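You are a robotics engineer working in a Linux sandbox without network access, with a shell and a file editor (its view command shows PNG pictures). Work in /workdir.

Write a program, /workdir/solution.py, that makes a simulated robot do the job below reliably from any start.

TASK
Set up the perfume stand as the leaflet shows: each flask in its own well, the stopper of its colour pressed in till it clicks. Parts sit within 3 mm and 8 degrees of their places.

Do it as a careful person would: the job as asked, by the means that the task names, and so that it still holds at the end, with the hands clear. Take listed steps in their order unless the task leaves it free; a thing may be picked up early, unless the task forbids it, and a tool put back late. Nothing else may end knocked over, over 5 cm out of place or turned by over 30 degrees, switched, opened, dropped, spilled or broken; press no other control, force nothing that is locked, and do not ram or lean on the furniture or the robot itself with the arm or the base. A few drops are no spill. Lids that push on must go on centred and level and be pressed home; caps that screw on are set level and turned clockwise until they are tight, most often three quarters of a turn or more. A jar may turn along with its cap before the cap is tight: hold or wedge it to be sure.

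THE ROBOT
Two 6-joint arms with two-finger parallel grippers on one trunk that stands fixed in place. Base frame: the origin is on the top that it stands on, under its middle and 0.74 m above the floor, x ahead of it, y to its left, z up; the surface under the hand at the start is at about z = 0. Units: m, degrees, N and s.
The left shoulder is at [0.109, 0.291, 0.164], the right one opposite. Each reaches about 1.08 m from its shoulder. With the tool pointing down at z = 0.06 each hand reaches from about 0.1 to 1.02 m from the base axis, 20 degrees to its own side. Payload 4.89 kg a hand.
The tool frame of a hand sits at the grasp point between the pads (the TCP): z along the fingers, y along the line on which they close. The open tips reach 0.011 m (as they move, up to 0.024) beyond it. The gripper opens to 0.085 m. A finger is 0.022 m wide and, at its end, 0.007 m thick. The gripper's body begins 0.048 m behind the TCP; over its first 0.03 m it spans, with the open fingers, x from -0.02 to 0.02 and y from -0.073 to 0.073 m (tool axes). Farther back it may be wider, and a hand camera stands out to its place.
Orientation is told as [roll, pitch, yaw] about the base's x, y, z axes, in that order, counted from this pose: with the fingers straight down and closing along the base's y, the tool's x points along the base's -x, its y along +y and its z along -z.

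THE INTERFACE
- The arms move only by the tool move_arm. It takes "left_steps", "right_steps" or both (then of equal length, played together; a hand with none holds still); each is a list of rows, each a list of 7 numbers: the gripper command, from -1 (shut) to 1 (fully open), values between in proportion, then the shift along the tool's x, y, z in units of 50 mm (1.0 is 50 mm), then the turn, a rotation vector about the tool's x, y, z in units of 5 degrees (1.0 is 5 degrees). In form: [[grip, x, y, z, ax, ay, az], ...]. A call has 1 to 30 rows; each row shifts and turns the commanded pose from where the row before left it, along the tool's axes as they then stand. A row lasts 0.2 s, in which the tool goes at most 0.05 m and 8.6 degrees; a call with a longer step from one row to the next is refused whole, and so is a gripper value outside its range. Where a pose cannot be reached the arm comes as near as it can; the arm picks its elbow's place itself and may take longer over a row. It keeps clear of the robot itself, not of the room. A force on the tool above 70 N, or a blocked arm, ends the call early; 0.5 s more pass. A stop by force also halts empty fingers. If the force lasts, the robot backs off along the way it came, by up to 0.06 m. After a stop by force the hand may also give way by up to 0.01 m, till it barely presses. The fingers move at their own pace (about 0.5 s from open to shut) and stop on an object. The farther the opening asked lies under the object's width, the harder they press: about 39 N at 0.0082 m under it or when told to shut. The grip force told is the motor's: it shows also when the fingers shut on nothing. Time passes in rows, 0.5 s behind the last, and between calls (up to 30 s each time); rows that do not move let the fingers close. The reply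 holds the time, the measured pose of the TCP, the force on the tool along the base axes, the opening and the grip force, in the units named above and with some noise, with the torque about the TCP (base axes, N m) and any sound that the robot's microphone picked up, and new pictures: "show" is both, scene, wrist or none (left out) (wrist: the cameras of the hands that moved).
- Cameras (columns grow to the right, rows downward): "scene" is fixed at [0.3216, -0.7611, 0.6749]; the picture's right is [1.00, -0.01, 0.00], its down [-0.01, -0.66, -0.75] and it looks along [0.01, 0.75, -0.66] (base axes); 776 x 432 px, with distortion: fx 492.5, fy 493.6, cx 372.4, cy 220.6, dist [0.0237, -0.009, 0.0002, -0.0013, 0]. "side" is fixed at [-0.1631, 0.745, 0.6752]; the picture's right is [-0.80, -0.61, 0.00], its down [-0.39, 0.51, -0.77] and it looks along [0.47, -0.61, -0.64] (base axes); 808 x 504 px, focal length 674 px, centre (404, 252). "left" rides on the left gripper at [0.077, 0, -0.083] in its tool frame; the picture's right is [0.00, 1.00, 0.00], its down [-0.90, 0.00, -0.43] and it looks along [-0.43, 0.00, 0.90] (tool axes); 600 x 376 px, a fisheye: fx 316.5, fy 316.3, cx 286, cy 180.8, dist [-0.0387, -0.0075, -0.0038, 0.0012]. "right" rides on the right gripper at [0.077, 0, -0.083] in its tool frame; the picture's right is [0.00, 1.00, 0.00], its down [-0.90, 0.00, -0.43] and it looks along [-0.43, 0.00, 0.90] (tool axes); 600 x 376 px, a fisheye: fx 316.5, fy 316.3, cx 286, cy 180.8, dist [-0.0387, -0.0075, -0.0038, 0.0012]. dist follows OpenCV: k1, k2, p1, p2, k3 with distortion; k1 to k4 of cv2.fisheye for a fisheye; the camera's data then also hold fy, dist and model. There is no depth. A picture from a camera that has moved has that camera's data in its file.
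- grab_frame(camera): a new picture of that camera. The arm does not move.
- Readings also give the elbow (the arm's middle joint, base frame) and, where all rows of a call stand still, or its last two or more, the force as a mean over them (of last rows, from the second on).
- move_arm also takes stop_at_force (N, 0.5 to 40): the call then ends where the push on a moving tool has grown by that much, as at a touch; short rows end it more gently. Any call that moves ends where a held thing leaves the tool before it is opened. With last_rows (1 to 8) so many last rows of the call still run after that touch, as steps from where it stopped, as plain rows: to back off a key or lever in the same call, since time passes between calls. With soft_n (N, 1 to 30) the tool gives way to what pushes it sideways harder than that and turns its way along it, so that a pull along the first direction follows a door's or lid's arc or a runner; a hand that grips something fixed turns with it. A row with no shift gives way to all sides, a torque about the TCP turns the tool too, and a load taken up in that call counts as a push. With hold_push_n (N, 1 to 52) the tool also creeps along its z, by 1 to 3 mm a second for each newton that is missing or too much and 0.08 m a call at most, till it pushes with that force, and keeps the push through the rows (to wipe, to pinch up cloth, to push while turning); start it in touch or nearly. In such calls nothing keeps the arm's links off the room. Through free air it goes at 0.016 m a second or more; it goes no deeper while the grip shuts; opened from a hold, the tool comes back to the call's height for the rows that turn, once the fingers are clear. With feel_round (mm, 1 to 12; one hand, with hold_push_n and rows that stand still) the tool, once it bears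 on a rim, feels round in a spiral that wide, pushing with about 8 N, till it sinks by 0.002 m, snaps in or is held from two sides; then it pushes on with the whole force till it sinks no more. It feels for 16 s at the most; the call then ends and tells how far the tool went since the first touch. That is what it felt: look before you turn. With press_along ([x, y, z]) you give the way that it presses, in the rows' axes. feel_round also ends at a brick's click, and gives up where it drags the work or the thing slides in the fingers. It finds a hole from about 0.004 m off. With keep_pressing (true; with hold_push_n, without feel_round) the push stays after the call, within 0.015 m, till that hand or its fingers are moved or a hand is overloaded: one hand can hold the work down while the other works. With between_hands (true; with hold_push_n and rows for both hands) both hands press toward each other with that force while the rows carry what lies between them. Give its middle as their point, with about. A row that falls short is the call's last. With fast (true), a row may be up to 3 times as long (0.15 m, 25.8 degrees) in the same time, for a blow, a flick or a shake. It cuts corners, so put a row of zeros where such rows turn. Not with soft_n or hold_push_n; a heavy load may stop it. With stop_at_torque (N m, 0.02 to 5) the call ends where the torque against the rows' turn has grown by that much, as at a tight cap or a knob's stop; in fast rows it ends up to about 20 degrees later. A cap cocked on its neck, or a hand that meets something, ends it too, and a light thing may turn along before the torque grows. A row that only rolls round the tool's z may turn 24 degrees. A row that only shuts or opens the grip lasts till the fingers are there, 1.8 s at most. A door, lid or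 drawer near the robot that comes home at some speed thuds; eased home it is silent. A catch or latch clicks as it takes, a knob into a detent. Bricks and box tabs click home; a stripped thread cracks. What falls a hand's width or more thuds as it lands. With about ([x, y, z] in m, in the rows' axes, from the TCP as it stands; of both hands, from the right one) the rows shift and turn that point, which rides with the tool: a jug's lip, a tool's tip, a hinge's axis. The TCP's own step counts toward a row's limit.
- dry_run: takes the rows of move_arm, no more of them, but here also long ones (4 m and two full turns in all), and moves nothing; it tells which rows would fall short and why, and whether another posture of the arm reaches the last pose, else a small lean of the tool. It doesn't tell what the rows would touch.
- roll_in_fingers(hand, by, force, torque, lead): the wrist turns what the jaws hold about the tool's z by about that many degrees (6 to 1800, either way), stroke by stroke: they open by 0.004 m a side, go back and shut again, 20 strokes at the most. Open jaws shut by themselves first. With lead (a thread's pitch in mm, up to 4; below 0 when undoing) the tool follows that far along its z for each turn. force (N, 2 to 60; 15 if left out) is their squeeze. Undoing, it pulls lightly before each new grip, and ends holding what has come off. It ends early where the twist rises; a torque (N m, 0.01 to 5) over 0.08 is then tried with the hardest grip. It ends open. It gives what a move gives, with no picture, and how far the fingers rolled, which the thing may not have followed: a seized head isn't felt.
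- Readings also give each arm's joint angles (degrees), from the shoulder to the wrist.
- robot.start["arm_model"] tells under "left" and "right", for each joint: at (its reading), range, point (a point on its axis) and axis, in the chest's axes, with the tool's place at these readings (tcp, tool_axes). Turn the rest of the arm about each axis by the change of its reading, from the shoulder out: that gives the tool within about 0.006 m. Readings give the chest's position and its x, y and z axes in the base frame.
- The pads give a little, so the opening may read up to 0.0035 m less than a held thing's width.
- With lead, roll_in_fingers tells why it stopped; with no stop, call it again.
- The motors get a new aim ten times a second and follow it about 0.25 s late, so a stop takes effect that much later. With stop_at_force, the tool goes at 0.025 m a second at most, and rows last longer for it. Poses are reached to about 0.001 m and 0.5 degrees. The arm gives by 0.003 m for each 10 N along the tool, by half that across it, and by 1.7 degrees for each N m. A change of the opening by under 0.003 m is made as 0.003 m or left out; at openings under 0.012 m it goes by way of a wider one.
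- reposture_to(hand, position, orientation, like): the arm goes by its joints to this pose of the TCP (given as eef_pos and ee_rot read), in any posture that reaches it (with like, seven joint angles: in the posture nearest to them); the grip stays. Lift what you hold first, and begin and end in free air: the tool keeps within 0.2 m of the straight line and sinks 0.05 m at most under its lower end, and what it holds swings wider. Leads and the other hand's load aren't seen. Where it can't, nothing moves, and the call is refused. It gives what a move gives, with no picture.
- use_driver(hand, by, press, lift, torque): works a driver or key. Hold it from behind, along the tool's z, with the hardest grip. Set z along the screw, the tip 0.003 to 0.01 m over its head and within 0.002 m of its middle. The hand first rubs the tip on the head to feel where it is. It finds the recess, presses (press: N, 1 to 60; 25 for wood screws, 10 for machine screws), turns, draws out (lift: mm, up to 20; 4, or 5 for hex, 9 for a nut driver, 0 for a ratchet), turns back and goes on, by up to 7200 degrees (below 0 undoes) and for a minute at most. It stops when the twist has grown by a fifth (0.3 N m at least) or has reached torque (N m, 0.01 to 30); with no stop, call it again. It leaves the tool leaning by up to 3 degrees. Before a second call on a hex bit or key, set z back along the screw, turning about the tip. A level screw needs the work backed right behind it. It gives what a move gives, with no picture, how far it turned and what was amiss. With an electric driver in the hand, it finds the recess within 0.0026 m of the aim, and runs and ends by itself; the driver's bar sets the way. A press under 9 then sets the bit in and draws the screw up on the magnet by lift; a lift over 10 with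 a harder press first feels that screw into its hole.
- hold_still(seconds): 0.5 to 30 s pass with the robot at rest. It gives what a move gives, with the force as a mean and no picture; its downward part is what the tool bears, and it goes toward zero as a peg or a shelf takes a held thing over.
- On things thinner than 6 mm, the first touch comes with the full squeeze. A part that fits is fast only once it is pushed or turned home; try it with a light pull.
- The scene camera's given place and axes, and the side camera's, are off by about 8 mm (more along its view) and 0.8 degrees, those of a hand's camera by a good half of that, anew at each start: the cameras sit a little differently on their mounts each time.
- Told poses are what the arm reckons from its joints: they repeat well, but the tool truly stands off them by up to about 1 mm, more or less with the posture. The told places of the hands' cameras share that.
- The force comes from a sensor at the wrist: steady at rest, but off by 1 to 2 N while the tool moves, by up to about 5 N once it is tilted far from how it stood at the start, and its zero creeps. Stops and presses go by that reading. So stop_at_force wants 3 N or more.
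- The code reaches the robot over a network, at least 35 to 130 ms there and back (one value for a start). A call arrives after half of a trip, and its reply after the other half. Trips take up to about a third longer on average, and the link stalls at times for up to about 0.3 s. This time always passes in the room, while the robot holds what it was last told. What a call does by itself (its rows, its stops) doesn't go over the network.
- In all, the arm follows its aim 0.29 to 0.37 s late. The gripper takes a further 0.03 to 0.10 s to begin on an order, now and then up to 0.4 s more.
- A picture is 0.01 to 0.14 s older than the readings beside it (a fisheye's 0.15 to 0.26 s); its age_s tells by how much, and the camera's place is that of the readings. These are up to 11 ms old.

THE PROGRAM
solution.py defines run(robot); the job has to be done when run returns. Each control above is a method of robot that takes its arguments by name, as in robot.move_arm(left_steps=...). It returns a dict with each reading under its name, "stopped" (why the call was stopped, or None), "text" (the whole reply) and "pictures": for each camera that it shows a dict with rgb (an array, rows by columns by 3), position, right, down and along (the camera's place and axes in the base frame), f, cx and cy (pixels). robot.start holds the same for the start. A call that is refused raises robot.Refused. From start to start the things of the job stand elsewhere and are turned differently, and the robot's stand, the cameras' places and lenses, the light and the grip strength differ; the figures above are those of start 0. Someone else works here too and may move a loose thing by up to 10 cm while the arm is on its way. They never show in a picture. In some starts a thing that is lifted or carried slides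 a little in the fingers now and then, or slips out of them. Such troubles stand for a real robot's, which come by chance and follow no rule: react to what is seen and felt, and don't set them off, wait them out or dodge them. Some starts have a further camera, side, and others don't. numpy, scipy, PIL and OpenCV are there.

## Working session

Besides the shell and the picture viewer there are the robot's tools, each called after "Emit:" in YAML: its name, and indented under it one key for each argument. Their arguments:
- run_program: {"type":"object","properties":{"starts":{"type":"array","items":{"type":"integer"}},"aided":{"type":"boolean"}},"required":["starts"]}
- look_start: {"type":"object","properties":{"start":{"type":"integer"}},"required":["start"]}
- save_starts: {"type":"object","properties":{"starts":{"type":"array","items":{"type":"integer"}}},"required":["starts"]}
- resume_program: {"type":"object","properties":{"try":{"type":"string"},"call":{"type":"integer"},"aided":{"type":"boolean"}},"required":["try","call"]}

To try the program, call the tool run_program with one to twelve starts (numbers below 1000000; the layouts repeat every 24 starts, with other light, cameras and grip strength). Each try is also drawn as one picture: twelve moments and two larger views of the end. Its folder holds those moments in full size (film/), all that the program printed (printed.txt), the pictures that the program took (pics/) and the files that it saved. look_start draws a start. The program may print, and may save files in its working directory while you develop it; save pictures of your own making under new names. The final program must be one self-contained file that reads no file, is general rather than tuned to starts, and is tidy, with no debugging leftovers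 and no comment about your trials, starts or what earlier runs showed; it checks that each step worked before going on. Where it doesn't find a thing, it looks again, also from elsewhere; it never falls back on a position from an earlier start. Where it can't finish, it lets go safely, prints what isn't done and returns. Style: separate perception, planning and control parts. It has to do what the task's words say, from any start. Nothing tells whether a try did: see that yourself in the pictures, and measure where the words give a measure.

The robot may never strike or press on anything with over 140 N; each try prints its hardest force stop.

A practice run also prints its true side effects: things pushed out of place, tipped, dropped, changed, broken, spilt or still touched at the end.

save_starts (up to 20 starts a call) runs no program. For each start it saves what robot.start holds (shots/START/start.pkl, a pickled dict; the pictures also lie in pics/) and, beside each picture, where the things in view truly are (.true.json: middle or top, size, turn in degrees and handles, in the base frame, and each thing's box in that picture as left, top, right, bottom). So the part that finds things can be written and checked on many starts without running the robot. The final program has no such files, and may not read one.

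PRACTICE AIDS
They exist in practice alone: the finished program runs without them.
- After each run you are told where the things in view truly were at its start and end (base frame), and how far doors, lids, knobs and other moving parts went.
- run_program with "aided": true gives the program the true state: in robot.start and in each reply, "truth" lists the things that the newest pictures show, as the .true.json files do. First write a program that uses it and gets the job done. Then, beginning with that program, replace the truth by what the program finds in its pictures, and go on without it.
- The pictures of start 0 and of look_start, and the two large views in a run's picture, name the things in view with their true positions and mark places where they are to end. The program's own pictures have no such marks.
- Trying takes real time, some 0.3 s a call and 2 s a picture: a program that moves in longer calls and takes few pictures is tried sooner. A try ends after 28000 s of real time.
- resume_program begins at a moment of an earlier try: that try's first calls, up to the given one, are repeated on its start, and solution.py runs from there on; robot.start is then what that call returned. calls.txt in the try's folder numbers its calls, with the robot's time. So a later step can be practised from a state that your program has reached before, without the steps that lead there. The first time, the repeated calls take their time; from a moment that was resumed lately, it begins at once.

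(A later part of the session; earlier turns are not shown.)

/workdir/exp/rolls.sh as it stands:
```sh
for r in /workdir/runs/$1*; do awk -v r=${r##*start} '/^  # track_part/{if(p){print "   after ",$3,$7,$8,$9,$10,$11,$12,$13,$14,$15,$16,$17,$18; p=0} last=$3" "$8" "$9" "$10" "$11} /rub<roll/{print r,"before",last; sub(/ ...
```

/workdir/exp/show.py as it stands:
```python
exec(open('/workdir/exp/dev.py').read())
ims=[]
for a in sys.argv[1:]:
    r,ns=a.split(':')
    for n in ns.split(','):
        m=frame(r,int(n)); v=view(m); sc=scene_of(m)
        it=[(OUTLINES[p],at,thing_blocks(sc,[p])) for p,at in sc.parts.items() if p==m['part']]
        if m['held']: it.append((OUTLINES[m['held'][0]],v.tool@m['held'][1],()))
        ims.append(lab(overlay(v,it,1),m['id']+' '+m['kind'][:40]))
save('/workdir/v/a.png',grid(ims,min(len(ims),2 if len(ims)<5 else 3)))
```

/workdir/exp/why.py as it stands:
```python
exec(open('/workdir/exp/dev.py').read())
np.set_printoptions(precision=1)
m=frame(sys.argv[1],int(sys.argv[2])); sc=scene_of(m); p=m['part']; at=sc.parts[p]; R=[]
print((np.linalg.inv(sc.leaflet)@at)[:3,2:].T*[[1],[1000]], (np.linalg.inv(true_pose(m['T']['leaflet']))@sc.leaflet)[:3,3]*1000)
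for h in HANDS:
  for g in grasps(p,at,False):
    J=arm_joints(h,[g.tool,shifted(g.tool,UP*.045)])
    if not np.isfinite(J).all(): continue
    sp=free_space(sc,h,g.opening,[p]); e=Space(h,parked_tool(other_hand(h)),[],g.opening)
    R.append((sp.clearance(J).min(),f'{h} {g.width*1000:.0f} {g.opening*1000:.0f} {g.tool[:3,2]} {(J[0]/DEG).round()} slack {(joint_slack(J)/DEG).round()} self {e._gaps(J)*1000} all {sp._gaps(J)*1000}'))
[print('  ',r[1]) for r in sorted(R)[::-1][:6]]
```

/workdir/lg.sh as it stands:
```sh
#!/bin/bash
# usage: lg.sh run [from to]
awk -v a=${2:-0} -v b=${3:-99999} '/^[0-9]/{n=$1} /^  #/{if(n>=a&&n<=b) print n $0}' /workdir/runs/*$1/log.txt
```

Emit:
run_program:
  starts: [83,84,85,86,87,88]
  aided: true

```text
start 83: the program ran to its end; ended at 1168 s after 737 calls; force stops 0; side effects: none; picture: runs/022_start83/film.png
truly, at the start (base frame, m): sandstone stand middle [0.335, 0.118, 0.018], turned 71.0 degrees; red flask middle [0.126, 0.139, 0.035], turned 32.0 degrees; orange flask middle [0.225, 0.433, 0.035], turned -41.0 degrees; green flask middle [0.352, 0.37, 0.035], turned -49.0 degrees; blue flask middle [0.139, 0.282, 0.035], turned -161.0 degrees; red stopper middle [0.407, -0.114, 0.01], turned 38.0 degrees; orange stopper middle [0.308, -0.343, 0.01], turned -5.0 degrees; green stopper middle [0.165, -0.029, 0.01], turned 153.0 degrees; blue stopper middle [0.191, 0.051, 0.01], turned 50.0 degrees; leaflet middle [0.594, 0.124, 0.133], turned -96.0 degrees; clay pot middle [0.66, 0.59, 0.046], turned -90.0 degrees; stopper rack middle [0.341, -0.189, 0.02], turned -94.0 degrees
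truly, at the end (base frame, m): sandstone stand middle [0.335, 0.118, 0.018], turned 71.0 degrees; red flask middle [0.294, 0.021, 0.054], turned -92.0 degrees; orange flask middle [0.316, 0.087, 0.054], turned -19.0 degrees; green flask middle [0.338, 0.155, 0.054], turned -109.0 degrees; blue flask middle [0.361, 0.22, 0.054], turned -108.0 degrees; red stopper middle [0.294, 0.021, 0.09], turned -80.0 degrees; orange stopper middle [0.316, 0.087, 0.09], turned 10.0 degrees; green stopper middle [0.338, 0.155, 0.09], turned 50.0 degrees; blue stopper middle [0.361, 0.22, 0.09], turned 104.0 degrees
113 Setback: the left arm stopped: dropped on purpose.
196 Setback: the right arm stopped: dropped on purpose.
444 Setback: the left arm stopped: dropped on purpose.
572 Setback: the left arm stopped: dropped on purpose.
737 The perfume stand is set up.

start 84: the program ran to its end; ended at 1126 s after 781 calls; force stops 0; side effects: none; picture: runs/022_start84/film.png
truly, at the start (base frame, m): sandstone stand middle [0.276, -0.017, 0.018], turned 177.0 degrees; red flask middle [0.201, 0.259, 0.035], turned -174.0 degrees; orange flask middle [0.317, 0.349, 0.035], turned -123.0 degrees; green flask middle [0.251, 0.141, 0.035], turned -23.0 degrees; blue flask middle [0.56, 0.24, 0.035], turned -20.0 degrees; red stopper middle [0.298, -0.121, 0.01], turned -3.0 degrees; orange stopper middle [0.207, -0.365, 0.01], turned -23.0 degrees; green stopper middle [0.199, -0.15, 0.01], turned -71.0 degrees; blue stopper middle [0.183, -0.319, 0.01], turned 131.0 degrees; leaflet middle [0.569, -0.03, 0.133], turned -84.0 degrees; stopper rack middle [0.3, -0.33, 0.02], turned -90.0 degrees; clay pot middle [0.66, 0.49, 0.046], turned -90.0 degrees
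truly, at the end (base frame, m): sandstone stand middle [0.276, -0.017, 0.018], turned 177.0 degrees; red flask middle [0.381, -0.031, 0.054], turned 147.0 degrees; orange flask middle [0.311, -0.027, 0.054], turned -93.0 degrees; green flask middle [0.241, -0.023, 0.054], turned -63.0 degrees; blue flask middle [0.171, -0.02, 0.054], turned -4.0 degrees; red stopper middle [0.44, 0.033, 0.01], turned -128.0 degrees; orange stopper middle [0.311, -0.027, 0.09], turned -12.0 degrees; green stopper middle [0.241, -0.023, 0.09], turned 12.0 degrees; blue stopper middle [0.171, -0.02, 0.09], turned -122.0 degrees
101 Setback: the left arm stopped: dropped on purpose.
168 Setback: the left arm stopped: dropped on purpose.
228 Setback: the orange flask has shifted.
399 Setback: the right arm stopped: dropped on purpose.
492 Setback: the right arm stopped: dropped on purpose.
536 Setback: the orange stopper is no longer where it was.
685 Setback: no hand can take the red stopper.
693 Setback: no hand can take the red stopper.
701 Setback: no hand can take the red stopper.
708 Setback: no hand can take the red stopper.
717 Setback: no hand can take the red stopper.
725 Setback: no hand can take the red stopper.
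732 Setback: no hand can take the red stopper.
740 Setback: no hand can take the red stopper.
749 Setback: no hand can take the red stopper.
757 Setback: no hand can take the red stopper.
765 Setback: no hand can take the red stopper.
773 Setback: no hand can take the red stopper.
781 Not done: red stopper.

start 85: the program ran to its end; ended at 1114 s after 731 calls; force stops 0; side effects: none; picture: runs/022_start85/film.png
truly, at the start (base frame, m): sandstone stand middle [0.38, -0.048, 0.018], turned -87.0 degrees; red flask middle [0.214, 0.224, 0.035], turned -155.0 degrees; orange flask middle [0.247, -0.089, 0.035], turned -83.0 degrees; green flask middle [0.399, 0.17, 0.035], turned -106.0 degrees; blue flask middle [0.285, 0.342, 0.035], turned 102.0 degrees; red stopper middle [0.182, -0.149, 0.01], turned -121.0 degrees; orange stopper middle [0.24, -0.011, 0.01], turned -113.0 degrees; green stopper middle [0.279, -0.452, 0.01], turned 160.0 degrees; blue stopper middle [0.197, -0.326, 0.01], turned 69.0 degrees; leaflet middle [0.59, -0.027, 0.133], turned -99.0 degrees; stopper rack middle [0.242, -0.33, 0.02], turned -102.0 degrees; clay pot middle [0.66, 0.44, 0.046], turned -90.0 degrees
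truly, at the end (base frame, m): sandstone stand middle [0.38, -0.048, 0.018], turned -87.0 degrees; red flask middle [0.383, 0.057, 0.054], turned -163.0 degrees; orange flask middle [0.387, -0.013, 0.054], turned -87.0 degrees; green flask middle [0.39, -0.083, 0.054], turned -27.0 degrees; blue flask middle [0.393, -0.153, 0.054], turned 94.0 degrees; red stopper middle [0.383, 0.057, 0.09], turned -154.0 degrees; orange stopper middle [0.387, -0.013, 0.09], turned -166.0 degrees; green stopper middle [0.39, -0.083, 0.09], turned -41.0 degrees; blue stopper middle [0.393, -0.153, 0.09], turned 68.0 degrees
101 Setback: the left arm stopped: dropped on purpose.
170 Setback: the left arm stopped: dropped on purpose.
261 Setback: the red flask is no longer where it was.
462 Setback: the right arm stopped: dropped on purpose.
512 Setback: the right arm stopped: dropped on purpose.
647 Setback: the left arm stopped: dropped on purpose.
731 The perfume stand is set up.

start 86: the program ran to its end; ended at 1181 s after 723 calls; force stops 0; side effects: none; picture: runs/022_start86/film.png
truly, at the start (base frame, m): sandstone stand middle [0.139, -0.069, 0.018], turned -92.0 degrees; red flask middle [0.328, 0.173, 0.035], turned 130.0 degrees; orange flask middle [0.231, 0.226, 0.035], turned -150.0 degrees; green flask middle [0.399, 0.098, 0.035], turned -8.0 degrees; blue flask middle [0.356, 0.026, 0.035], turned -34.0 degrees; red stopper middle [0.385, -0.331, 0.01], turned 124.0 degrees; orange stopper middle [0.314, 0.004, 0.01], turned -32.0 degrees; green stopper middle [0.327, -0.376, 0.01], turned 78.0 degrees; blue stopper middle [0.266, -0.259, 0.01], turned -14.0 degrees; leaflet middle [0.595, -0.188, 0.133], turned -84.0 degrees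; clay pot middle [0.66, 0.39, 0.046], turned -90.0 degrees; stopper rack middle [0.279, -0.37, 0.02], turned -87.0 degrees
truly, at the end (base frame, m): sandstone stand middle [0.14, -0.069, 0.018], turned -92.0 degrees; red flask middle [0.15, 0.035, 0.054], turned 104.0 degrees; orange flask middle [0.148, -0.034, 0.054], turned 179.0 degrees; green flask middle [0.147, -0.104, 0.054], turned -32.0 degrees; blue flask middle [0.144, -0.174, 0.054], turned -92.0 degrees; red stopper middle [0.15, 0.035, 0.09], turned -2.0 degrees; orange stopper middle [0.148, -0.034, 0.09], turned -162.0 degrees; green stopper middle [0.147, -0.104, 0.09], turned 2.0 degrees; blue stopper middle [0.144, -0.174, 0.09], turned -108.0 degrees
99 Setback: the left arm stopped: dropped on purpose.
167 Setback: the blue flask does not go into its well.
170 Setback: the left arm stopped: dropped on purpose.
413 Setback: the right arm stopped: dropped on purpose.
549 Setback: the right arm stopped: dropped on purpose.
645 Setback: the left arm stopped: dropped on purpose.
723 The perfume stand is set up.

start 87: the program ran to its end; ended at 1017 s after 681 calls; force stops 0; side effects: none; picture: runs/022_start87/film.png
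truly, at the start (base frame, m): sandstone stand middle [0.315, 0.096, 0.018], turned -92.0 degrees; red flask middle [0.217, 0.157, 0.035], turned 28.0 degrees; orange flask middle [0.309, 0.315, 0.035], turned -33.0 degrees; green flask middle [0.417, 0.073, 0.035], turned 157.0 degrees; blue flask middle [0.203, 0.29, 0.035], turned -149.0 degrees; red stopper middle [0.209, 0.0, 0.01], turned 123.0 degrees; orange stopper middle [0.142, -0.301, 0.01], turned -91.0 degrees; green stopper middle [0.174, -0.138, 0.01], turned -22.0 degrees; blue stopper middle [0.189, -0.26, 0.01], turned -131.0 degrees; leaflet middle [0.581, 0.043, 0.133], turned -95.0 degrees; clay pot middle [0.66, 0.59, 0.046], turned -90.0 degrees; clay pot middle [0.64, -0.45, 0.046], turned -90.0 degrees; stopper rack middle [0.226, -0.283, 0.02], turned -127.0 degrees
truly, at the end (base frame, m): sandstone stand middle [0.315, 0.096, 0.018], turned -92.0 degrees; red flask middle [0.326, 0.201, 0.054], turned 57.0 degrees; orange flask middle [0.324, 0.131, 0.054], turned -92.0 degrees; green flask middle [0.322, 0.061, 0.054], turned 148.0 degrees; blue flask middle [0.319, -0.009, 0.054], turned -93.0 degrees; red stopper middle [0.326, 0.201, 0.09], turned -67.0 degrees; orange stopper middle [0.324, 0.131, 0.09], turned -149.0 degrees; green stopper middle [0.322, 0.061, 0.09], turned -157.0 degrees; blue stopper middle [0.319, -0.009, 0.09], turned -34.0 degrees
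96 Setback: the left arm stopped: dropped on purpose.
162 Setback: the left arm stopped: dropped on purpose.
337 Setback: the right arm stopped: dropped on purpose.
430 Setback: the right arm stopped: dropped on purpose.
597 Setback: the left arm stopped: dropped on purpose.
681 The perfume stand is set up.

start 88: the program ran to its end; ended at 1140 s after 738 calls; force stops 0; side effects: none; picture: runs/022_start88/film.png
truly, at the start (base frame, m): sandstone stand middle [0.293, -0.177, 0.018], turned -166.0 degrees; red flask middle [0.444, 0.182, 0.035], turned 71.0 degrees; orange flask middle [0.366, 0.052, 0.035], turned -162.0 degrees; green flask middle [0.244, 0.102, 0.035], turned -4.0 degrees; blue flask middle [0.154, -0.031, 0.035], turned 167.0 degrees; red stopper middle [0.393, -0.07, 0.01], turned -113.0 degrees; orange stopper middle [0.224, -0.493, 0.01], turned -98.0 degrees; green stopper middle [0.399, -0.292, 0.01], turned -49.0 degrees; blue stopper middle [0.363, -0.022, 0.01], turned -82.0 degrees; leaflet middle [0.574, -0.125, 0.133], turned -95.0 degrees; clay pot middle [0.64, -0.6, 0.046], turned -90.0 degrees; stopper rack middle [0.3, -0.38, 0.02], turned -90.0 degrees
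truly, at the end (base frame, m): sandstone stand middle [0.293, -0.176, 0.018], turned -166.0 degrees; red flask middle [0.397, -0.159, 0.054], turned 40.0 degrees; orange flask middle [0.329, -0.175, 0.054], turned -165.0 degrees; green flask middle [0.261, -0.192, 0.054], turned -46.0 degrees; blue flask middle [0.194, -0.21, 0.054], turned -166.0 degrees; red stopper middle [0.397, -0.159, 0.09], turned 23.0 degrees; orange stopper middle [0.329, -0.175, 0.09], turned -48.0 degrees; green stopper middle [0.261, -0.192, 0.09], turned -11.0 degrees; blue stopper middle [0.194, -0.21, 0.09], turned 112.0 degrees
48 Setback: the stand is not found.
150 Setback: the left arm stopped: dropped on purpose.
220 Setback: the left arm stopped: dropped on purpose.
396 Setback: the left arm stopped: dropped on purpose.
445 Setback: the right arm stopped: dropped on purpose.
559 Setback: the right arm stopped: dropped on purpose.
738 The perfume stand is set up.
```

```bash
cd /workdir && export OMP_NUM_THREADS=1 && bash exp/rolls.sh 022 | cut -c1-110; python exp/why.py 022_start84 685 | cut -c1-150 | head -5; ./lg.sh 022_start86 99 168 | cut -c1-150; grep -E "^1[3-6][0-9] .*(feel_round|stop_at)" runs/022_start86/log.txt | cut -c1-215; python exp/show.py 022_start84:685 022_start88:$(grep PIC runs/022_start88/log.txt | sed -n '8p' | cut -d' ' -f1)
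```

```text
83 before blue ] [0.237, 0.012, 0.01]
   550  [0.2036, 0.0204, 0.0392] [-0.2, -15.1, -37.0] F=[-1.9, -1.1, 4.6] w=0.0   
   after  blue 0. ] [0.23, 0.017, 0.009] tilt 90 err [0.4, -0.0, -0.5] dtilt
88 before red ] [0.449, -0.125, 0.009]
   658  [0.469, -0.1143, 0.0424] [-0.1, -0.1, -7.6] F=[-1.9, -2.8, 3.0] w=0.0   
   after  red 0. ] [0.458, -0.126, 0.009] tilt 90 err [-0.6, 0.9, 0.5] dtilt
[[ -0.7  -0.7   0. ]
 [-84.1 -35.8   9.5]] [-0.9 -0.1  0. ]
   right 9 18 [-0.  0. -1.] [ 36.  27. 107. 134.  90.  74.] slack [49. 51.] self [11.9 56.9] all [-3.6 16.5]
   left 9 18 [-0.  0. -1.] [ 31.  24. 113. 137.  90.  -7.] slack [43. 45.] self [11.9 56.9] all [-3.6 16.5]
   right 19 25 [ 0.7 -0.5 -0.5] [ 59.  41. 102. 131. 148. -76.] slack [4. 4.] self [5.9 5.9] all [-4.5  5.9]
99  # PRINT Setback: the left arm stopped: dropped on purpose.
116  # update_boxes q=0.51 [0.13, -0.068] err [-8.8, 0.8] 0.5 [0.279, -0.369] err [-0.5, 1.3] 0.5
116  # find_part green flask [0.47, 0.34, 0.25] [0.398, 0.094, 0.035] tilt 0 err [-1.7, -3.7, 0.0] dtilt 0
120  # track_part green flask v=1 q=[0.86 0.  ] [0.4, 0.098, 0.035] tilt 0 err [0.3, 0.2, 0.0] dtilt 0
123  # track_part blue flask v=1 q=[0.78 0.  ] [0.356, 0.026, 0.035] tilt 0 err [-0.4, 0.5, 0.0] dtilt 0
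128  # track_part blue flask v=1 q=[0.4 0. ] [0.356, 0.027, 0.035] tilt 0 err [-0.2, 0.8, 0.0] dtilt 0
131  # track_part blue flask v=1 q=[0.44 0.  ] [0.356, 0.027, 0.035] tilt 0 err [-0.2, 1.0, 0.0] dtilt 0
137  # track_held blue flask q=[0.46 0.39] [0.357, 0.027, 0.07] tilt 0 err [-0.1, 0.8, 0.4] dtilt 0 prior  [-0.0, 0.7, 0.5] dtilt 0
141  # track_held blue flask q=[0.5  0.39] [0.136, -0.173, 0.088] tilt 0 err [1.2, -0.2, -0.6] dtilt 0 prior  [1.2, -0.3, -0.1] dtilt 0
141  # track_stand q=0.43 [0.131, -0.068] err [-8.3, 0.6] 0.4
151  # track_held blue flask q=[0.47 0.49] [0.136, -0.174, 0.089] tilt 1 err [2.0, 0.5, -1.1] dtilt -1 prior  [1.9, -0.1, -1.6] dtilt -2
151  # track_stand q=0.41 [0.131, -0.068] err [-8.2, 0.8] 0.5
161  # track_held blue flask q=[0.46 0.5 ] [0.136, -0.174, 0.09] tilt 0 err [2.2, 0.1, -1.2] dtilt -4 prior  [2.3, 0.6, -1.3] dtilt -4
161  # track_stand q=0.42 [0.131, -0.068] err [-8.1, 0.9] 0.4
167  # PRINT Setback: the blue flask does not go into its well.
144 t=231.9 l n=14 {'stop_at_force': 5.0} [0.1352, -0.1741, 0.1116] [-0.4, -0.3, -15.9] F=[0.2, -0.1, 0.8] w=0.0189  stopped in row 9 (left hand): the force on the tool changed by as much as was asked; the commanded
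145 t=249.2 l n=3 {'hold_push_n': 8, 'feel_round': 4} [0.1361, -0.1741, 0.1108] [-0.5, -0.3, -14.4] F=[1.2, 0.4, 6.8] w=0.0189   | _faulty<feel_round<seat_flask<move<advance<attempt<work<attempt
154 t=259.3 l n=14 {'stop_at_force': 5.0} [0.1351, -0.1734, 0.1111] [-0.9, -0.2, -17.3] F=[0.5, -0.2, 1.0] w=0.0189  stopped in row 9 (left hand): the force on the tool changed by as much as was asked; the commanded
155 t=276.6 l n=3 {'hold_push_n': 8, 'feel_round': 4} [0.1359, -0.1733, 0.1104] [-1.0, 0.0, -17.7] F=[-0.6, -2.1, 8.8] w=0.0189   | _faulty<feel_round<seat_flask<move<advance<attempt<work<attempt
164 t=286.6 l n=14 {'stop_at_force': 5.0} [0.1355, -0.1731, 0.1101] [-0.9, -0.5, -18.2] F=[-0.1, -0.1, 1.2] w=0.0189  stopped in row 9 (left hand): the force on the tool changed by as much as was asked; the commande
165 t=304.0 l n=3 {'hold_push_n': 8, 'feel_round': 4} [0.1356, -0.1713, 0.1101] [-1.2, -0.1, -18.6] F=[-1.3, -3.7, 8.5] w=0.0192   | _faulty<feel_round<seat_flask<move<advance<attempt<work<attempt
```

View /workdir/v/a.png

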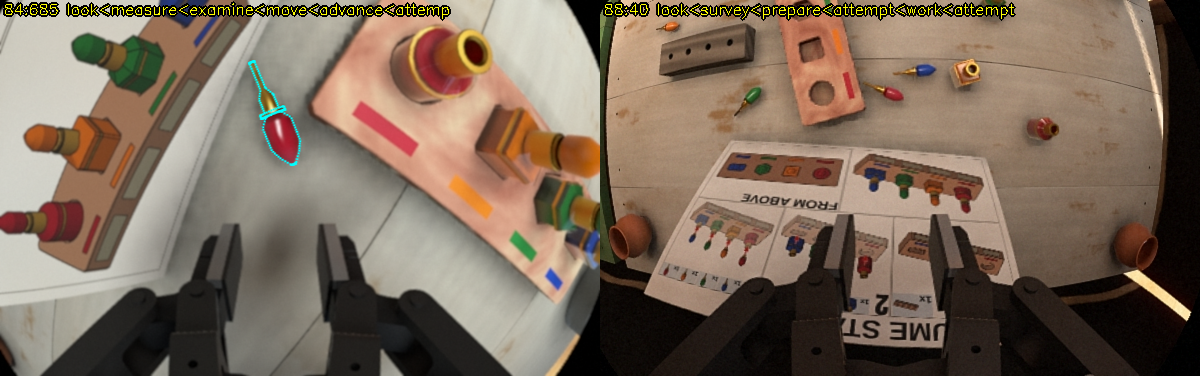

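```bash
cd /workdir && ls && wc -l src/*.py && cat src/a_head.py src/b1_view.py
```

```text
bak
build.sh
exp
lg.sh
pics
runs
shots
solution.py
src
start0
util.py
v
  258 src/a_head.py
  298 src/b1_view.py
  102 src/b2_looks.py
  206 src/b3_things.py
  229 src/c_kin.py
  307 src/d_plan.py
  109 src/e_ctl.py
  435 src/f_job.py
 1944 total
"""Sets up the perfume stand: every flask into its well, then every stopper pressed into its flask.

The file has five parts: the sizes of the things, perception (hand-camera pictures to poses),
planning (kinematics, clearances, grasps, routes), control (one arm's guarded moves) and the job.
Poses are 4 x 4 matrices in the base frame; lengths are in metres and angles in radians.
"""
import contextlib
import functools
import itertools
from dataclasses import dataclass, field, replace

import cv2
import numpy as np
from scipy import ndimage, optimize
from scipy.sparse import csgraph
from scipy.spatial.transform import Rotation

# ======================================================================================
# THE THINGS AND SOME GEOMETRY
# ======================================================================================

MM = 0.001
DEG = np.pi / 180
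UP = np.array([0.0, 0.0, 1.0])
HANDS = ("left", "right")
COLOURS = ("red", "orange", "green", "blue")
PARTS = tuple(itertools.product(("flask", "stopper"), COLOURS))

# Stand: origin under its middle, x along the row of wells, a colour bar before each well.
STAND_SIZE = np.array([290, 95, 36]) * MM
STAND_TOP = STAND_SIZE[2]
WELL_X = dict(zip(COLOURS, np.array([-105, -35, 35, 105]) * MM))
WELL_Y, WELL_FLOOR = 8 * MM, 19 * MM
BAR_Y, BAR_HALF = -33 * MM, np.array([20, 4.5]) * MM

TABLE_MIDDLE, TABLE_HALF = np.array([0.36, 0.0]), np.array([0.39, 0.72])
RACK_SIZE, RACK_HOLE_X = np.array([190, 60, 40]) * MM, np.array([-63, -21, 21, 63]) * MM
BOXES = {"rack": RACK_SIZE, "stand": STAND_SIZE}

# Leaflet: origin at the middle of its lower edge, leaning back toward its +y.
LEAFLET_WIDTH, LEAFLET_LENGTH, LEAFLET_DEPTH, LEAFLET_SLOPE = 0.42, 0.305, 0.193, 60 * DEG

# Flask: origin under its foot, z up through the neck.
FLASK_HEIGHT, BODY_HEIGHT = 70 * MM, 44 * MM
NECK_RADIUS, NECK_FOOT, NECK_MIDDLE = 9.2 * MM, 52.5 * MM, 61.5 * MM
BODY_HALF = dict(zip(COLOURS, np.array([[18, 18], [16.5, 16.5], [17, 19.6], [22, 11.5]]) * MM))
SYMMETRY = {"red": 12, "orange": 4, "green": 6, "blue": 2}

# Stopper: origin in the middle of its head's barrel, z from the wand toward the head's point.
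HEAD_RADIUS, HEAD_POINT, COLLAR_DROP, WAND_DROP = 9.5 * MM, 19.5 * MM, 14.5 * MM, 46.5 * MM

# Hand, in the tool frame.
FINGER_TIP, FINGER_HALF_WIDTH, FINGER_THICKNESS = 23.5 * MM, 11 * MM, 7 * MM
CAMERA_AT = np.array([0.077, 0.0, -0.083])
TOOL_DOWN = np.diag([-1.0, 1.0, -1.0])


def pose(position=(0, 0, 0), rotation=None):
    matrix = np.eye(4)
    matrix[:3, 3] = position
    if rotation is not None:
        matrix[:3, :3] = rotation
    return matrix


def turn(axis, angle):
    return Rotation.from_euler(axis, angle).as_matrix()


def flat_pose(x, y, yaw, z=0.0):
    c, s = np.cos(yaw), np.sin(yaw)
    return pose((x, y, z), [[c, -s, 0], [s, c, 0], [0, 0, 1]])


def yaw_of(matrix):
    return np.arctan2(matrix[1, 0], matrix[0, 0])


def shifted(matrix, shift):
    moved = np.array(matrix)
    moved[..., :3, 3] += shift
    return moved


def apply(matrix, points):
    """Points (P, 3) carried by one pose or by a stack of poses."""
    return np.asarray(points) @ np.swapaxes(matrix[..., :3, :3], -1, -2) + matrix[..., None, :3, 3]


def unit(vector):
    return vector / (np.linalg.norm(vector, axis=-1, keepdims=True) + 1e-12)


def directions(count):
    """Unit vectors spread evenly over all directions."""
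    z, angle = 1 - (2 * np.arange(count) + 1) / count, np.pi * (3 - np.sqrt(5)) * np.arange(count)
    return np.stack([np.sqrt(1 - z * z) * np.cos(angle), np.sqrt(1 - z * z) * np.sin(angle), z], axis=1)


def wrap(angle):
    return (angle + np.pi) % (2 * np.pi) - np.pi


def step_between(start, end):
    """Shift and rotation vector from one pose to another, in the axes of the first."""
    step = np.linalg.inv(start) @ end
    return step[:3, 3], Rotation.from_matrix(step[:3, :3]).as_rotvec()


def gap_between(start, end):
    return tuple(np.linalg.norm(part) for part in step_between(start, end))


def line_between(start, end, stride, twist=7 * DEG):
    """Poses on the straight way to `end`, without `start`."""
    shift, spin = step_between(start, end)
    count = max(1, int(np.ceil(max(np.linalg.norm(shift) / stride, np.linalg.norm(spin) / twist))))
    return np.array([start @ pose(shift * share, Rotation.from_rotvec(spin * share).as_matrix())
                     for share in np.arange(1, count + 1) / count])


class Setback(Exception):
    """A step did not work; the job looks again and tries anew."""


@dataclass
class Scene:
    """What is known of the table. Parts are keyed by (kind, colour)."""
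    stand: np.ndarray = None
    rack: np.ndarray = None
    leaflet: np.ndarray = None
    pots: list = field(default_factory=list)
    parts: dict = field(default_factory=dict)

    def home(self, part):
        """The pose in which a part belongs."""
        kind, colour = part
        height = WELL_FLOOR + (FLASK_HEIGHT + COLLAR_DROP if kind == "stopper" else 0)
        return self.stand @ pose((WELL_X[colour], WELL_Y, height))

    def is_home(self, part, at):
        return gap_between(self.home(part), at)[0] < 5 * MM and at[2, 2] > 0.98

    def installed(self):
        """The parts that stand upright at their places."""
        return [part for part, at in self.parts.items() if self.is_home(part, at)]

    def settled(self, part, at):
        """The nearest pose in which a part rests: at its place, or on the stand, the rack or the table."""
        if gap_between(self.home(part), at)[0] < 12 * MM and at[2, 2] > 0.9:
            return self.home(part) @ flat_pose(0, 0, yaw_of(at) - yaw_of(self.stand))
        rest = on_table(part, at)
        rest[:2, 3] += (middle_of(part, at) - middle_of(part, rest))[:2]
        for name, size in BOXES.items():
            box = getattr(self, name)
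            if box is not None and (np.abs(apply(np.linalg.inv(box), [middle_of(part, at)])) < size / 2)[0, :2].all():
                return shifted(rest, UP * size[2])
        return rest

    def rests(self, part, at):
        distance, angle = gap_between(self.settled(part, at), at)
        return distance < 5 * MM and angle < 5 * DEG

    def move_stand(self, stand):
        """Notes a new pose of the stand; what is in it goes along."""
        for part in self.installed():
            self.parts[part] = stand @ np.linalg.inv(self.stand) @ self.parts[part]
        self.stand = stand


def other_hand(hand):
    return HANDS[hand == "left"]


def name_of(part):
    return f"{part[1]} {part[0]}"


def middle_of(part, at):
    return at[:3, 3] + at[:3, 2] * (28 * MM if part[0] == "flask" else -3 * MM)


def on_table(part, at):
    """The nearest pose in which a part rests on the table."""
    kind, colour = part
    x, y = at[:2, 3]
    if kind == "flask" and at[2, 2] > 0.7:
        return flat_pose(x, y, yaw_of(at))
    lying = flat_pose(x, y, np.arctan2(at[1, 2], at[0, 2])) @ pose(rotation=turn("y", 90 * DEG))
    if kind == "stopper":
        return shifted(lying, UP * HEAD_RADIUS) @ flat_pose(0, 0, yaw_of(lying.T @ at))
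    faces = 6 if colour == "green" else 4
    face = round(yaw_of(lying.T @ at) / (2 * np.pi) * faces)
    height = BODY_HALF[colour][face % 2 if faces == 4 else 0]
    return shifted(lying, UP * height) @ flat_pose(0, 0, 2 * np.pi * face / faces)


def block(frame, half=(0, 0, 0), rounding=0.0):
    """An obstacle: a box about a frame's origin, grown all round by `rounding`."""
    return frame, np.array(half, float), rounding


def rod(start, end, radius):
    start, end = np.array(start, float), np.array(end, float)
    axes = np.linalg.svd((end - start)[None])[2].T
    return block(pose((start + end) / 2, axes), (np.linalg.norm(end - start) / 2, 0, 0), radius)


def part_blocks(part, at):
    def along(low, high, radius):
        return rod(*apply(at, [(0, 0, low * MM), (0, 0, high * MM)]), radius * MM)

    kind, colour = part
    if kind == "stopper":
        return [along(-7, 10, 9.5), along(-25, -15, 5), along(-45, -25, 2)]
    half = np.append(BODY_HALF[colour], BODY_HEIGHT / 2) - 4 * MM
    return [block(at @ pose(UP * BODY_HEIGHT / 2), half, 5 * MM), along(45, 63, 10.5)]


def thing_blocks(scene, without=()):
    """The things that are found on the table."""
    blocks = [rod((x, y, 0.02), (x, y, 0.04), 0.085) for x, y in scene.pots]
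    if scene.leaflet is not None:
        sheet = scene.leaflet @ pose(rotation=turn("x", LEAFLET_SLOPE)) @ pose((0, LEAFLET_LENGTH / 2, 0))
        blocks.append(block(sheet, (LEAFLET_WIDTH / 2, LEAFLET_LENGTH / 2, 0), 4 * MM))
        blocks.append(block(scene.leaflet @ pose((0, 0.7 * LEAFLET_DEPTH, 0)),
                            (LEAFLET_WIDTH / 2, 0.3 * LEAFLET_DEPTH, 0.13)))
    for name, size in BOXES.items():
        if getattr(scene, name) is not None and name not in without:
            blocks.append(block(getattr(scene, name), size * [0.5, 0.5, 1]))
    for part, at in scene.parts.items():
        if part not in without:
            blocks += part_blocks(part, at)
    return blocks


def scene_blocks(scene, without=()):
    """What the arms keep off: the things, and all the room that those not found yet may take up."""
    blocks = thing_blocks(scene, without)
    if scene.leaflet is None:
        blocks.append(block(pose((0.62, 0, 0)), (0.12, 0.5, 0.27)))
    if not scene.parts:
        blocks.append(block(pose((0.45, 0, 0)), (0.25, 0.6, FLASK_HEIGHT)))
    return blocks


def block_gaps(blocks, centres, radii):
    """For each ball (N, B), its distance from the nearest block."""
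    flat = centres.reshape(-1, 3).astype(np.float32).T.copy()
    nearest = np.full(flat.shape[1], np.inf, np.float32)
    for frame, half, rounding in blocks:
        frame = frame.astype(np.float32)
        local = np.abs(frame[:3, :3].T @ (flat - frame[:3, 3:])) - half[:, None].astype(np.float32)
        np.maximum(local, 0, out=local)
        np.minimum(nearest, np.sqrt((local * local).sum(axis=0)) - rounding, out=nearest)
    return nearest.reshape(centres.shape[:-1]) - radii


# ======================================================================================
# PERCEPTION
# ======================================================================================

# Per colour: hue and its spread in degrees, and the saturation from which it counts.
HUES = {"red": (350, 16, 0.45), "orange": (27, 10, 0.6), "green": (130, 45, 0.2),
        "blue": (230, 22, 0.3), "gold": (45, 14, 0.45), "clay": (17, 9, 0.52)}
EDGE_FLOOR = 0.035


@dataclass
class Mount:
    """How a hand's camera truly sits, in the axes of its told place."""
    offset: np.ndarray = field(default_factory=pose)


def sample(image, pixels):
    """Values of an image at (N, P, 2) pixel positions; zero outside it."""
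    return cv2.remap(image, pixels.astype(np.float32), None, cv2.INTER_LINEAR)


def free_sight(eye, points, blocks):
    """For each point, the share of the way from the eye to it that is free of the blocks."""
    shares = np.ones(len(points))
    for frame, half, rounding in blocks:
        start = (eye - frame[:3, 3]) @ frame[:3, :3]
        span = (points - eye) @ frame[:3, :3] + 1e-12
        first, second = (-half - rounding - start) / span, (half + rounding - start) / span
        enter, leave = np.minimum(first, second).max(axis=1), np.maximum(first, second).min(axis=1)
        shares = np.where((0 < enter) & (enter < np.minimum(leave, shares)), enter, shares)
    return shares


class View:
    """A picture from a hand's fisheye camera, with what is needed to read it."""

    def __init__(self, picture, mount, tool, width):
        axes = np.stack([picture["right"], picture["down"], picture["along"]], axis=1)
        self.told = pose(picture["position"], Rotation.from_matrix(axes).as_matrix())
        self.mount, self.tool = mount, tool
        self.focal = np.array([picture["f"], picture["fy"]])
        self.centre = np.array([picture["cx"], picture["cy"]])
        self.lens = np.append(picture["dist"][::-1], 1.0)
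        self.rgb = np.asarray(picture["rgb"], np.uint8)
        self.fingers = [block(tool @ pose((0, 0, -0.08)), (0.036, 0.05, 0.032))]
        for side, (y, z, *half) in itertools.product((1, -1), (
                (4, 5, 11, 3.5, 19), (10, -3, 11, 5, 20), (17, -36, 21, 18, 21))):
            self.fingers.append(block(tool @ pose((0, side * (width / 2 + y * MM), z * MM)),
                                      np.array(half) * MM))

    @property
    def camera(self):
        return self.told @ self.mount.offset

    @property
    def eye(self):
        return self.camera[:3, 3]

    def smooth(self):
        return cv2.GaussianBlur(self.rgb.astype(np.float32), (0, 0), 0.7)

    def project(self, points):
        camera, lens, focal, centre = (item.astype(points.dtype)
                                       for item in (self.camera, self.lens, self.focal, self.centre))
        x, y, z = np.tensordot(camera[:3, :3], points - camera[:3, 3], (0, -1))
        aside = np.sqrt(x * x + y * y) + 1e-12
        angle = np.minimum(np.arctan2(aside, z), 1.5)
        scale = angle * np.polyval(lens, angle**2) / aside
        return np.stack([x * scale * focal[0] + centre[0], y * scale * focal[1] + centre[1]], axis=-1)

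    def rays(self, pixels):
        flat = (pixels - self.centre) / self.focal
        bent = angle = np.linalg.norm(flat, axis=-1, keepdims=True) + 1e-12
        for _ in range(8):
            angle = bent / np.polyval(self.lens, np.minimum(angle, 1.5) ** 2)
        return np.concatenate([flat * np.sin(angle) / bent, np.cos(angle)], -1) @ self.camera[:3, :3].T

    def sees(self, points, blocks=()):
        pixels = self.project(points)
        inside = ((pixels > 3) & (pixels < np.array(self.rgb.shape[1::-1]) - 4)).all(axis=1)
        inside &= np.linalg.norm((pixels - self.centre) / self.focal, axis=1) < 0.98
        return inside & (free_sight(self.eye, points, self.fingers + list(blocks)) > 0.99)

    def image_of(self, value_of_rays):
        rows, columns = self.rgb.shape[:2]
        pixels = np.stack(np.meshgrid(np.arange(1.5, columns, 4), np.arange(1.5, rows, 4)), axis=-1)
        values = value_of_rays(self.rays(pixels).reshape(-1, 3)).reshape(pixels.shape[:2])
        return cv2.resize(values.astype(np.float32), (columns, rows))

    def open(self):
        """Where the picture shows the room and not the hand."""
        return self.image_of(lambda rays: self.sees(self.eye + rays)) > 0.7

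    def depths(self, blocks, ignored):
        """How far each pixel sees down from the eye; 0 where it shows one of the `ignored` blocks."""
        def depth(rays):
            ends = self.eye + 2 * rays
            return (np.minimum(self.eye[2], -2 * rays[:, 2] * free_sight(self.eye, ends, blocks))
                    * (free_sight(self.eye, ends, ignored) == 1))

        return self.image_of(depth) * self.open

    def colours(self):
        """For each colour, how surely (0 to 255) each pixel has it. The table sets the white balance."""
        rgb = self.smooth()
        logs = np.log(rgb[::4, ::4][self.open[::4, ::4]] + 1)
        logs = logs[(logs.min(axis=1) > np.quantile(logs.min(axis=1), 0.5))]
        tints = logs - logs.mean(axis=1, keepdims=True)
        tint = np.array([0.08, 0.0, -0.08])
        for spread in (0.2, 0.1, 0.05, 0.05):
            weights = np.exp(-np.sum((tints - tint) ** 2, axis=1) / spread**2) + 1e-30
            tint = weights @ tints / weights.sum()
        hsv = cv2.cvtColor(rgb / np.exp(tint, dtype=np.float32), cv2.COLOR_RGB2HSV)
        hue, saturation, value = cv2.split(hsv)
        vivid = np.clip((saturation * value - 8) / 10, 0, 1) * self.open
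        maps = {}
        for name, (middle, spread, least) in HUES.items():
            off = np.abs((hue - middle + 180) % 360 - 180) / spread
            maps[name] = (np.clip(2.5 - 2 * off, 0, 1) * vivid
                          * np.clip(0.5 + (saturation - least) / 0.15, 0, 1))
        around = cv2.morphologyEx(value, cv2.MORPH_CLOSE, np.ones((21, 21)))
        maps["dark"] = np.clip((0.55 - (value + 8) / (around + 8)) / 0.15, 0, 1) * self.open
        return {name: np.uint8(255 * sureness) for name, sureness in maps.items()}


@functools.lru_cache(maxsize=9)
def edge_map(view):
    """The squared colour gradient as a vector at twice its angle, and its strength."""
    rgb = view.smooth()
    level = 8 * (cv2.GaussianBlur(rgb, (0, 0), 4) + 15)
    slopes = [cv2.Sobel(rgb, cv2.CV_32F, *order) / level for order in ((1, 0), (0, 1))]
    dx, dy = (2 * slope - slope.mean(axis=2, keepdims=True) for slope in slopes)
    return np.stack([dx * dx - dy * dy, 2 * dx * dy, dx * dx + dy * dy], axis=-1).mean(axis=2)


@functools.lru_cache(maxsize=4)
def soft_edge_map(view):
    edges = edge_map(view)
    return cv2.GaussianBlur(edges[..., :2] / (edges[..., 2:] + EDGE_FLOOR**2), (0, 0), 1.2)


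# ---- finding a thing by its colours

@dataclass
class Patch:
    """Points in a thing's frame that show a colour, and points around them that do not."""
    colour: str
    inside: np.ndarray
    outside: np.ndarray
    weight: float = 1.0


def nudged(at, pivot, steps):
    """A pose moved by each of some steps (N, 6): shifts along and turns about the pivot's axes."""
    moves = np.tile(np.eye(4), (len(steps), 1, 1))
    moves[:, :3, 3], moves[:, :3, :3] = steps[:, :3], Rotation.from_rotvec(steps[:, 3:]).as_matrix()
    return pivot @ moves @ np.linalg.inv(pivot) @ at


def flat_spread(shift, angle):
    return shift, shift, 0, 0, 0, angle


class ColourSearch:
    """Scores poses of a thing by its patches. `blocks` may hide it; `ignored` ones could pass for it."""

    def __init__(self, views, patches, blocks=(), ignored=()):
        self.patches = patches
        self.views = [(view, view.depths(blocks, ignored)) for view in views]

    def share(self, colour, points):
        """How much of each set of points (N, P, 3) has a colour where it is in sight."""
        points, coloured, seen = points.astype(np.float32), 0.0, 0.2 * np.sqrt(len(self.views))
        for view, depths in self.views:
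            pixels = view.project(points)
            in_sight = sample(depths, pixels) > np.maximum(0.95 * (view.eye[2] - points[..., 2]), 0.01)
            coloured += (sample(view.colours[colour], pixels) * in_sight).mean(axis=1)
            seen += in_sight.mean(axis=1)
        return coloured / seen / 255

    def contrast(self, patch, poses):
        inside, outside = (self.share(patch.colour, apply(poses, points))
                           for points in (patch.inside, patch.outside))
        return np.maximum(inside - 2 * outside, 0)

    def score(self, poses):
        logs = [np.log(self.contrast(patch, poses) + 0.05) for patch in self.patches]
        return np.exp(np.average(logs, 0, [patch.weight for patch in self.patches])) - 0.05

    def seeds(self, patch, levels, count):
        """The likeliest places of a patch's middle, from the blobs of its colour, at the given heights."""
        points = [np.append(TABLE_MIDDLE, 0)]
        for view, depths in self.views:
            blobs = np.uint8((view.colours[patch.colour] > 127) & (depths > view.eye[2] / 2))
            *_, stats, middles = cv2.connectedComponentsWithStats(blobs)
            rays = view.rays(middles[1:][stats[1:, cv2.CC_STAT_AREA] > 6])
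            points += [view.eye + rays * (level - view.eye[2]) / rays[:, 2:] for level in levels]
        points = np.vstack(points)
        points = points[(np.abs(points[:, :2] - TABLE_MIDDLE) < TABLE_HALF).all(axis=1)][:30000]
        radius = np.ptp(patch.inside[:, :2], axis=0).min() / 2
        votes = (self.share(patch.colour, points[:, None] + radius * directions(12))
                 - 3 * self.share(patch.colour, points[:, None] + 0.1 * directions(12) * [1, 1, 0.1]))
        chosen = []
        while len(chosen) < count and votes.max() > 0.05:
            chosen.append(points[votes.argmax()])
            votes[np.linalg.norm(points - chosen[-1], axis=1) < 18 * MM + 2 * radius] = 0
        return chosen

    def refine(self, at, spread, middle=(0, 0, 0)):
        """The best pose within about `spread` (base axes, about a point of the thing), and its score."""
        rng = np.random.default_rng(0)
        for scale in (1.0, 0.6, 0.35, 0.2):
            pivot, steps = pose(apply(at, [middle])[0]), scale * rng.uniform(-1, 1, (200, 6)) * spread
            best = np.argsort(-self.score(nudged(at, pivot, steps)))[:4]
            at = nudged(at, pivot, steps[best].mean(axis=0, keepdims=True))[0]
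        return at, self.score(at[None])[0]


# ---- measuring a thing by its outline: short pieces (N, 2, 3) of the edges that an eye in its frame sees

class Edges:
    """The visible pieces of an outline in one view, and how they move with the thing."""

    def __init__(self, view, outline, at, blocks):
        pieces = outline(apply(np.linalg.inv(at), [view.eye])[0])
        pieces = pieces[view.sees(apply(at, pieces.mean(axis=1)), blocks)]
        ends = view.project(apply(at, pieces))
        along = ends[:, 1] - ends[:, 0]
        self.view, self.model, self.pixels = view, pieces.mean(axis=1), ends.mean(axis=1)
        self.points = apply(at, self.model)
        self.lengths = np.minimum(np.linalg.norm(along, axis=1), 5.0)
        self.normals = unit(along) @ [[0, 1], [-1, 0]]
        nx, ny = self.normals.T
        self.doubled = np.stack([nx * nx - ny * ny, 2 * nx * ny], axis=1).astype(np.float32)

    def motion(self, pivot):
        """Pixel motion (6, P, 2) for unit shifts along and turns about the pivot's axes."""
        axes = pivot[:3, :3].T[:, None]
        moves = np.concatenate([axes + 0 * self.points, np.cross(axes, self.points - pivot[:3, 3])])
        return (self.view.project(self.points + 1e-5 * moves) - self.view.project(self.points)) / 1e-5

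    def support(self, shifts):
        """How much edge lies under the pieces, for each set of pixel shifts (N, P, 2)."""
        found = sample(soft_edge_map(self.view), self.pixels + shifts)
        return np.maximum((found * self.doubled).sum(axis=-1), 0) ** 2 @ self.lengths

    def match(self, reach):
        """For each piece, the offset of the likeliest edge along its normal, and a weight."""
        steps = np.arange(-2 * reach - 1, 2 * reach + 1.1, 0.5)
        found = sample(edge_map(self.view), self.pixels[:, None] + steps[:, None] * self.normals[:, None])
        power = np.maximum((found[..., :2] * self.doubled[:, None]).sum(axis=-1), 0)
        sure = (power / (found[..., 2] + EDGE_FLOOR**2 / 2))[:, 1:-1] ** 2
        strength = ndimage.gaussian_filter1d(np.sqrt(power), 0.8, axis=1)
        before, peak, after = strength[:, :-2], strength[:, 1:-1], strength[:, 2:]
        offsets = steps[1:-1] + 0.25 * (after - before) / np.maximum(2 * peak - before - after, 1e-9)
        weights = (peak >= before) * (peak > after) * sure * np.exp(-0.5 * (offsets / reach) ** 2)
        best = np.arange(len(weights)), weights.argmax(axis=1)
        return np.where(weights[best] > 0, offsets[best], 0.0), weights[best]


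def visible_edges(views, outline, at, blocks):
    found = [Edges(view, outline, at, blocks) for view in views]
    return [edges for edges in found if len(edges.pixels) > 5]


def fit_outline(views, outline, at, spread, blocks=(), pivot=None, trials=1500):
    """Moves a thing till its outline lies on the edges in the views.

    It may shift along and turn about the pivot's axes (else its own) by about `spread`.
    Gives the pose and the share of the outline that is borne out.
    """
    def moved(step):
        return nudged(at, pivot, step[None] * spread)[0]

    spread, pivot = np.array(spread, float), at if pivot is None else pivot
    step, rng = np.zeros(6), np.random.default_rng(0)
    for scale in (1.0, 0.35) if trials else ():
        tries = scale * rng.uniform(-1, 1, (trials, 6)) * (np.arange(trials) > 0)[:, None]
        support = np.zeros(trials)
        for edges in visible_edges(views, outline, moved(step), blocks):
            support += edges.support(np.tensordot(tries * spread, edges.motion(pivot), 1))
        strayed = np.sum(((step + tries) * (spread > 0)) ** 2, axis=1)
        step = step + tries[np.argmax(support * (1 - 0.02 * strayed))]
    quality = 0.0
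    for reach in (2.0, 1.5, 1.0, 1.0, 0.8, 0.8):
        normal, pull, borne, total = 20 * np.eye(6), -20 * step, 0.0, 30.0
        for edges in visible_edges(views, outline, moved(step), blocks):
            offsets, weights = edges.match(reach)
            rates = (edges.motion(pivot) * edges.normals).sum(axis=-1) * spread[:, None]
            weights = weights * edges.lengths
            normal, pull = normal + rates * weights @ rates.T, pull + rates @ (weights * offsets)
            borne, total = borne + weights.sum(), total + edges.lengths.sum()
        step, quality = step + np.linalg.solve(normal, pull), borne / total
    return moved(step), quality
```

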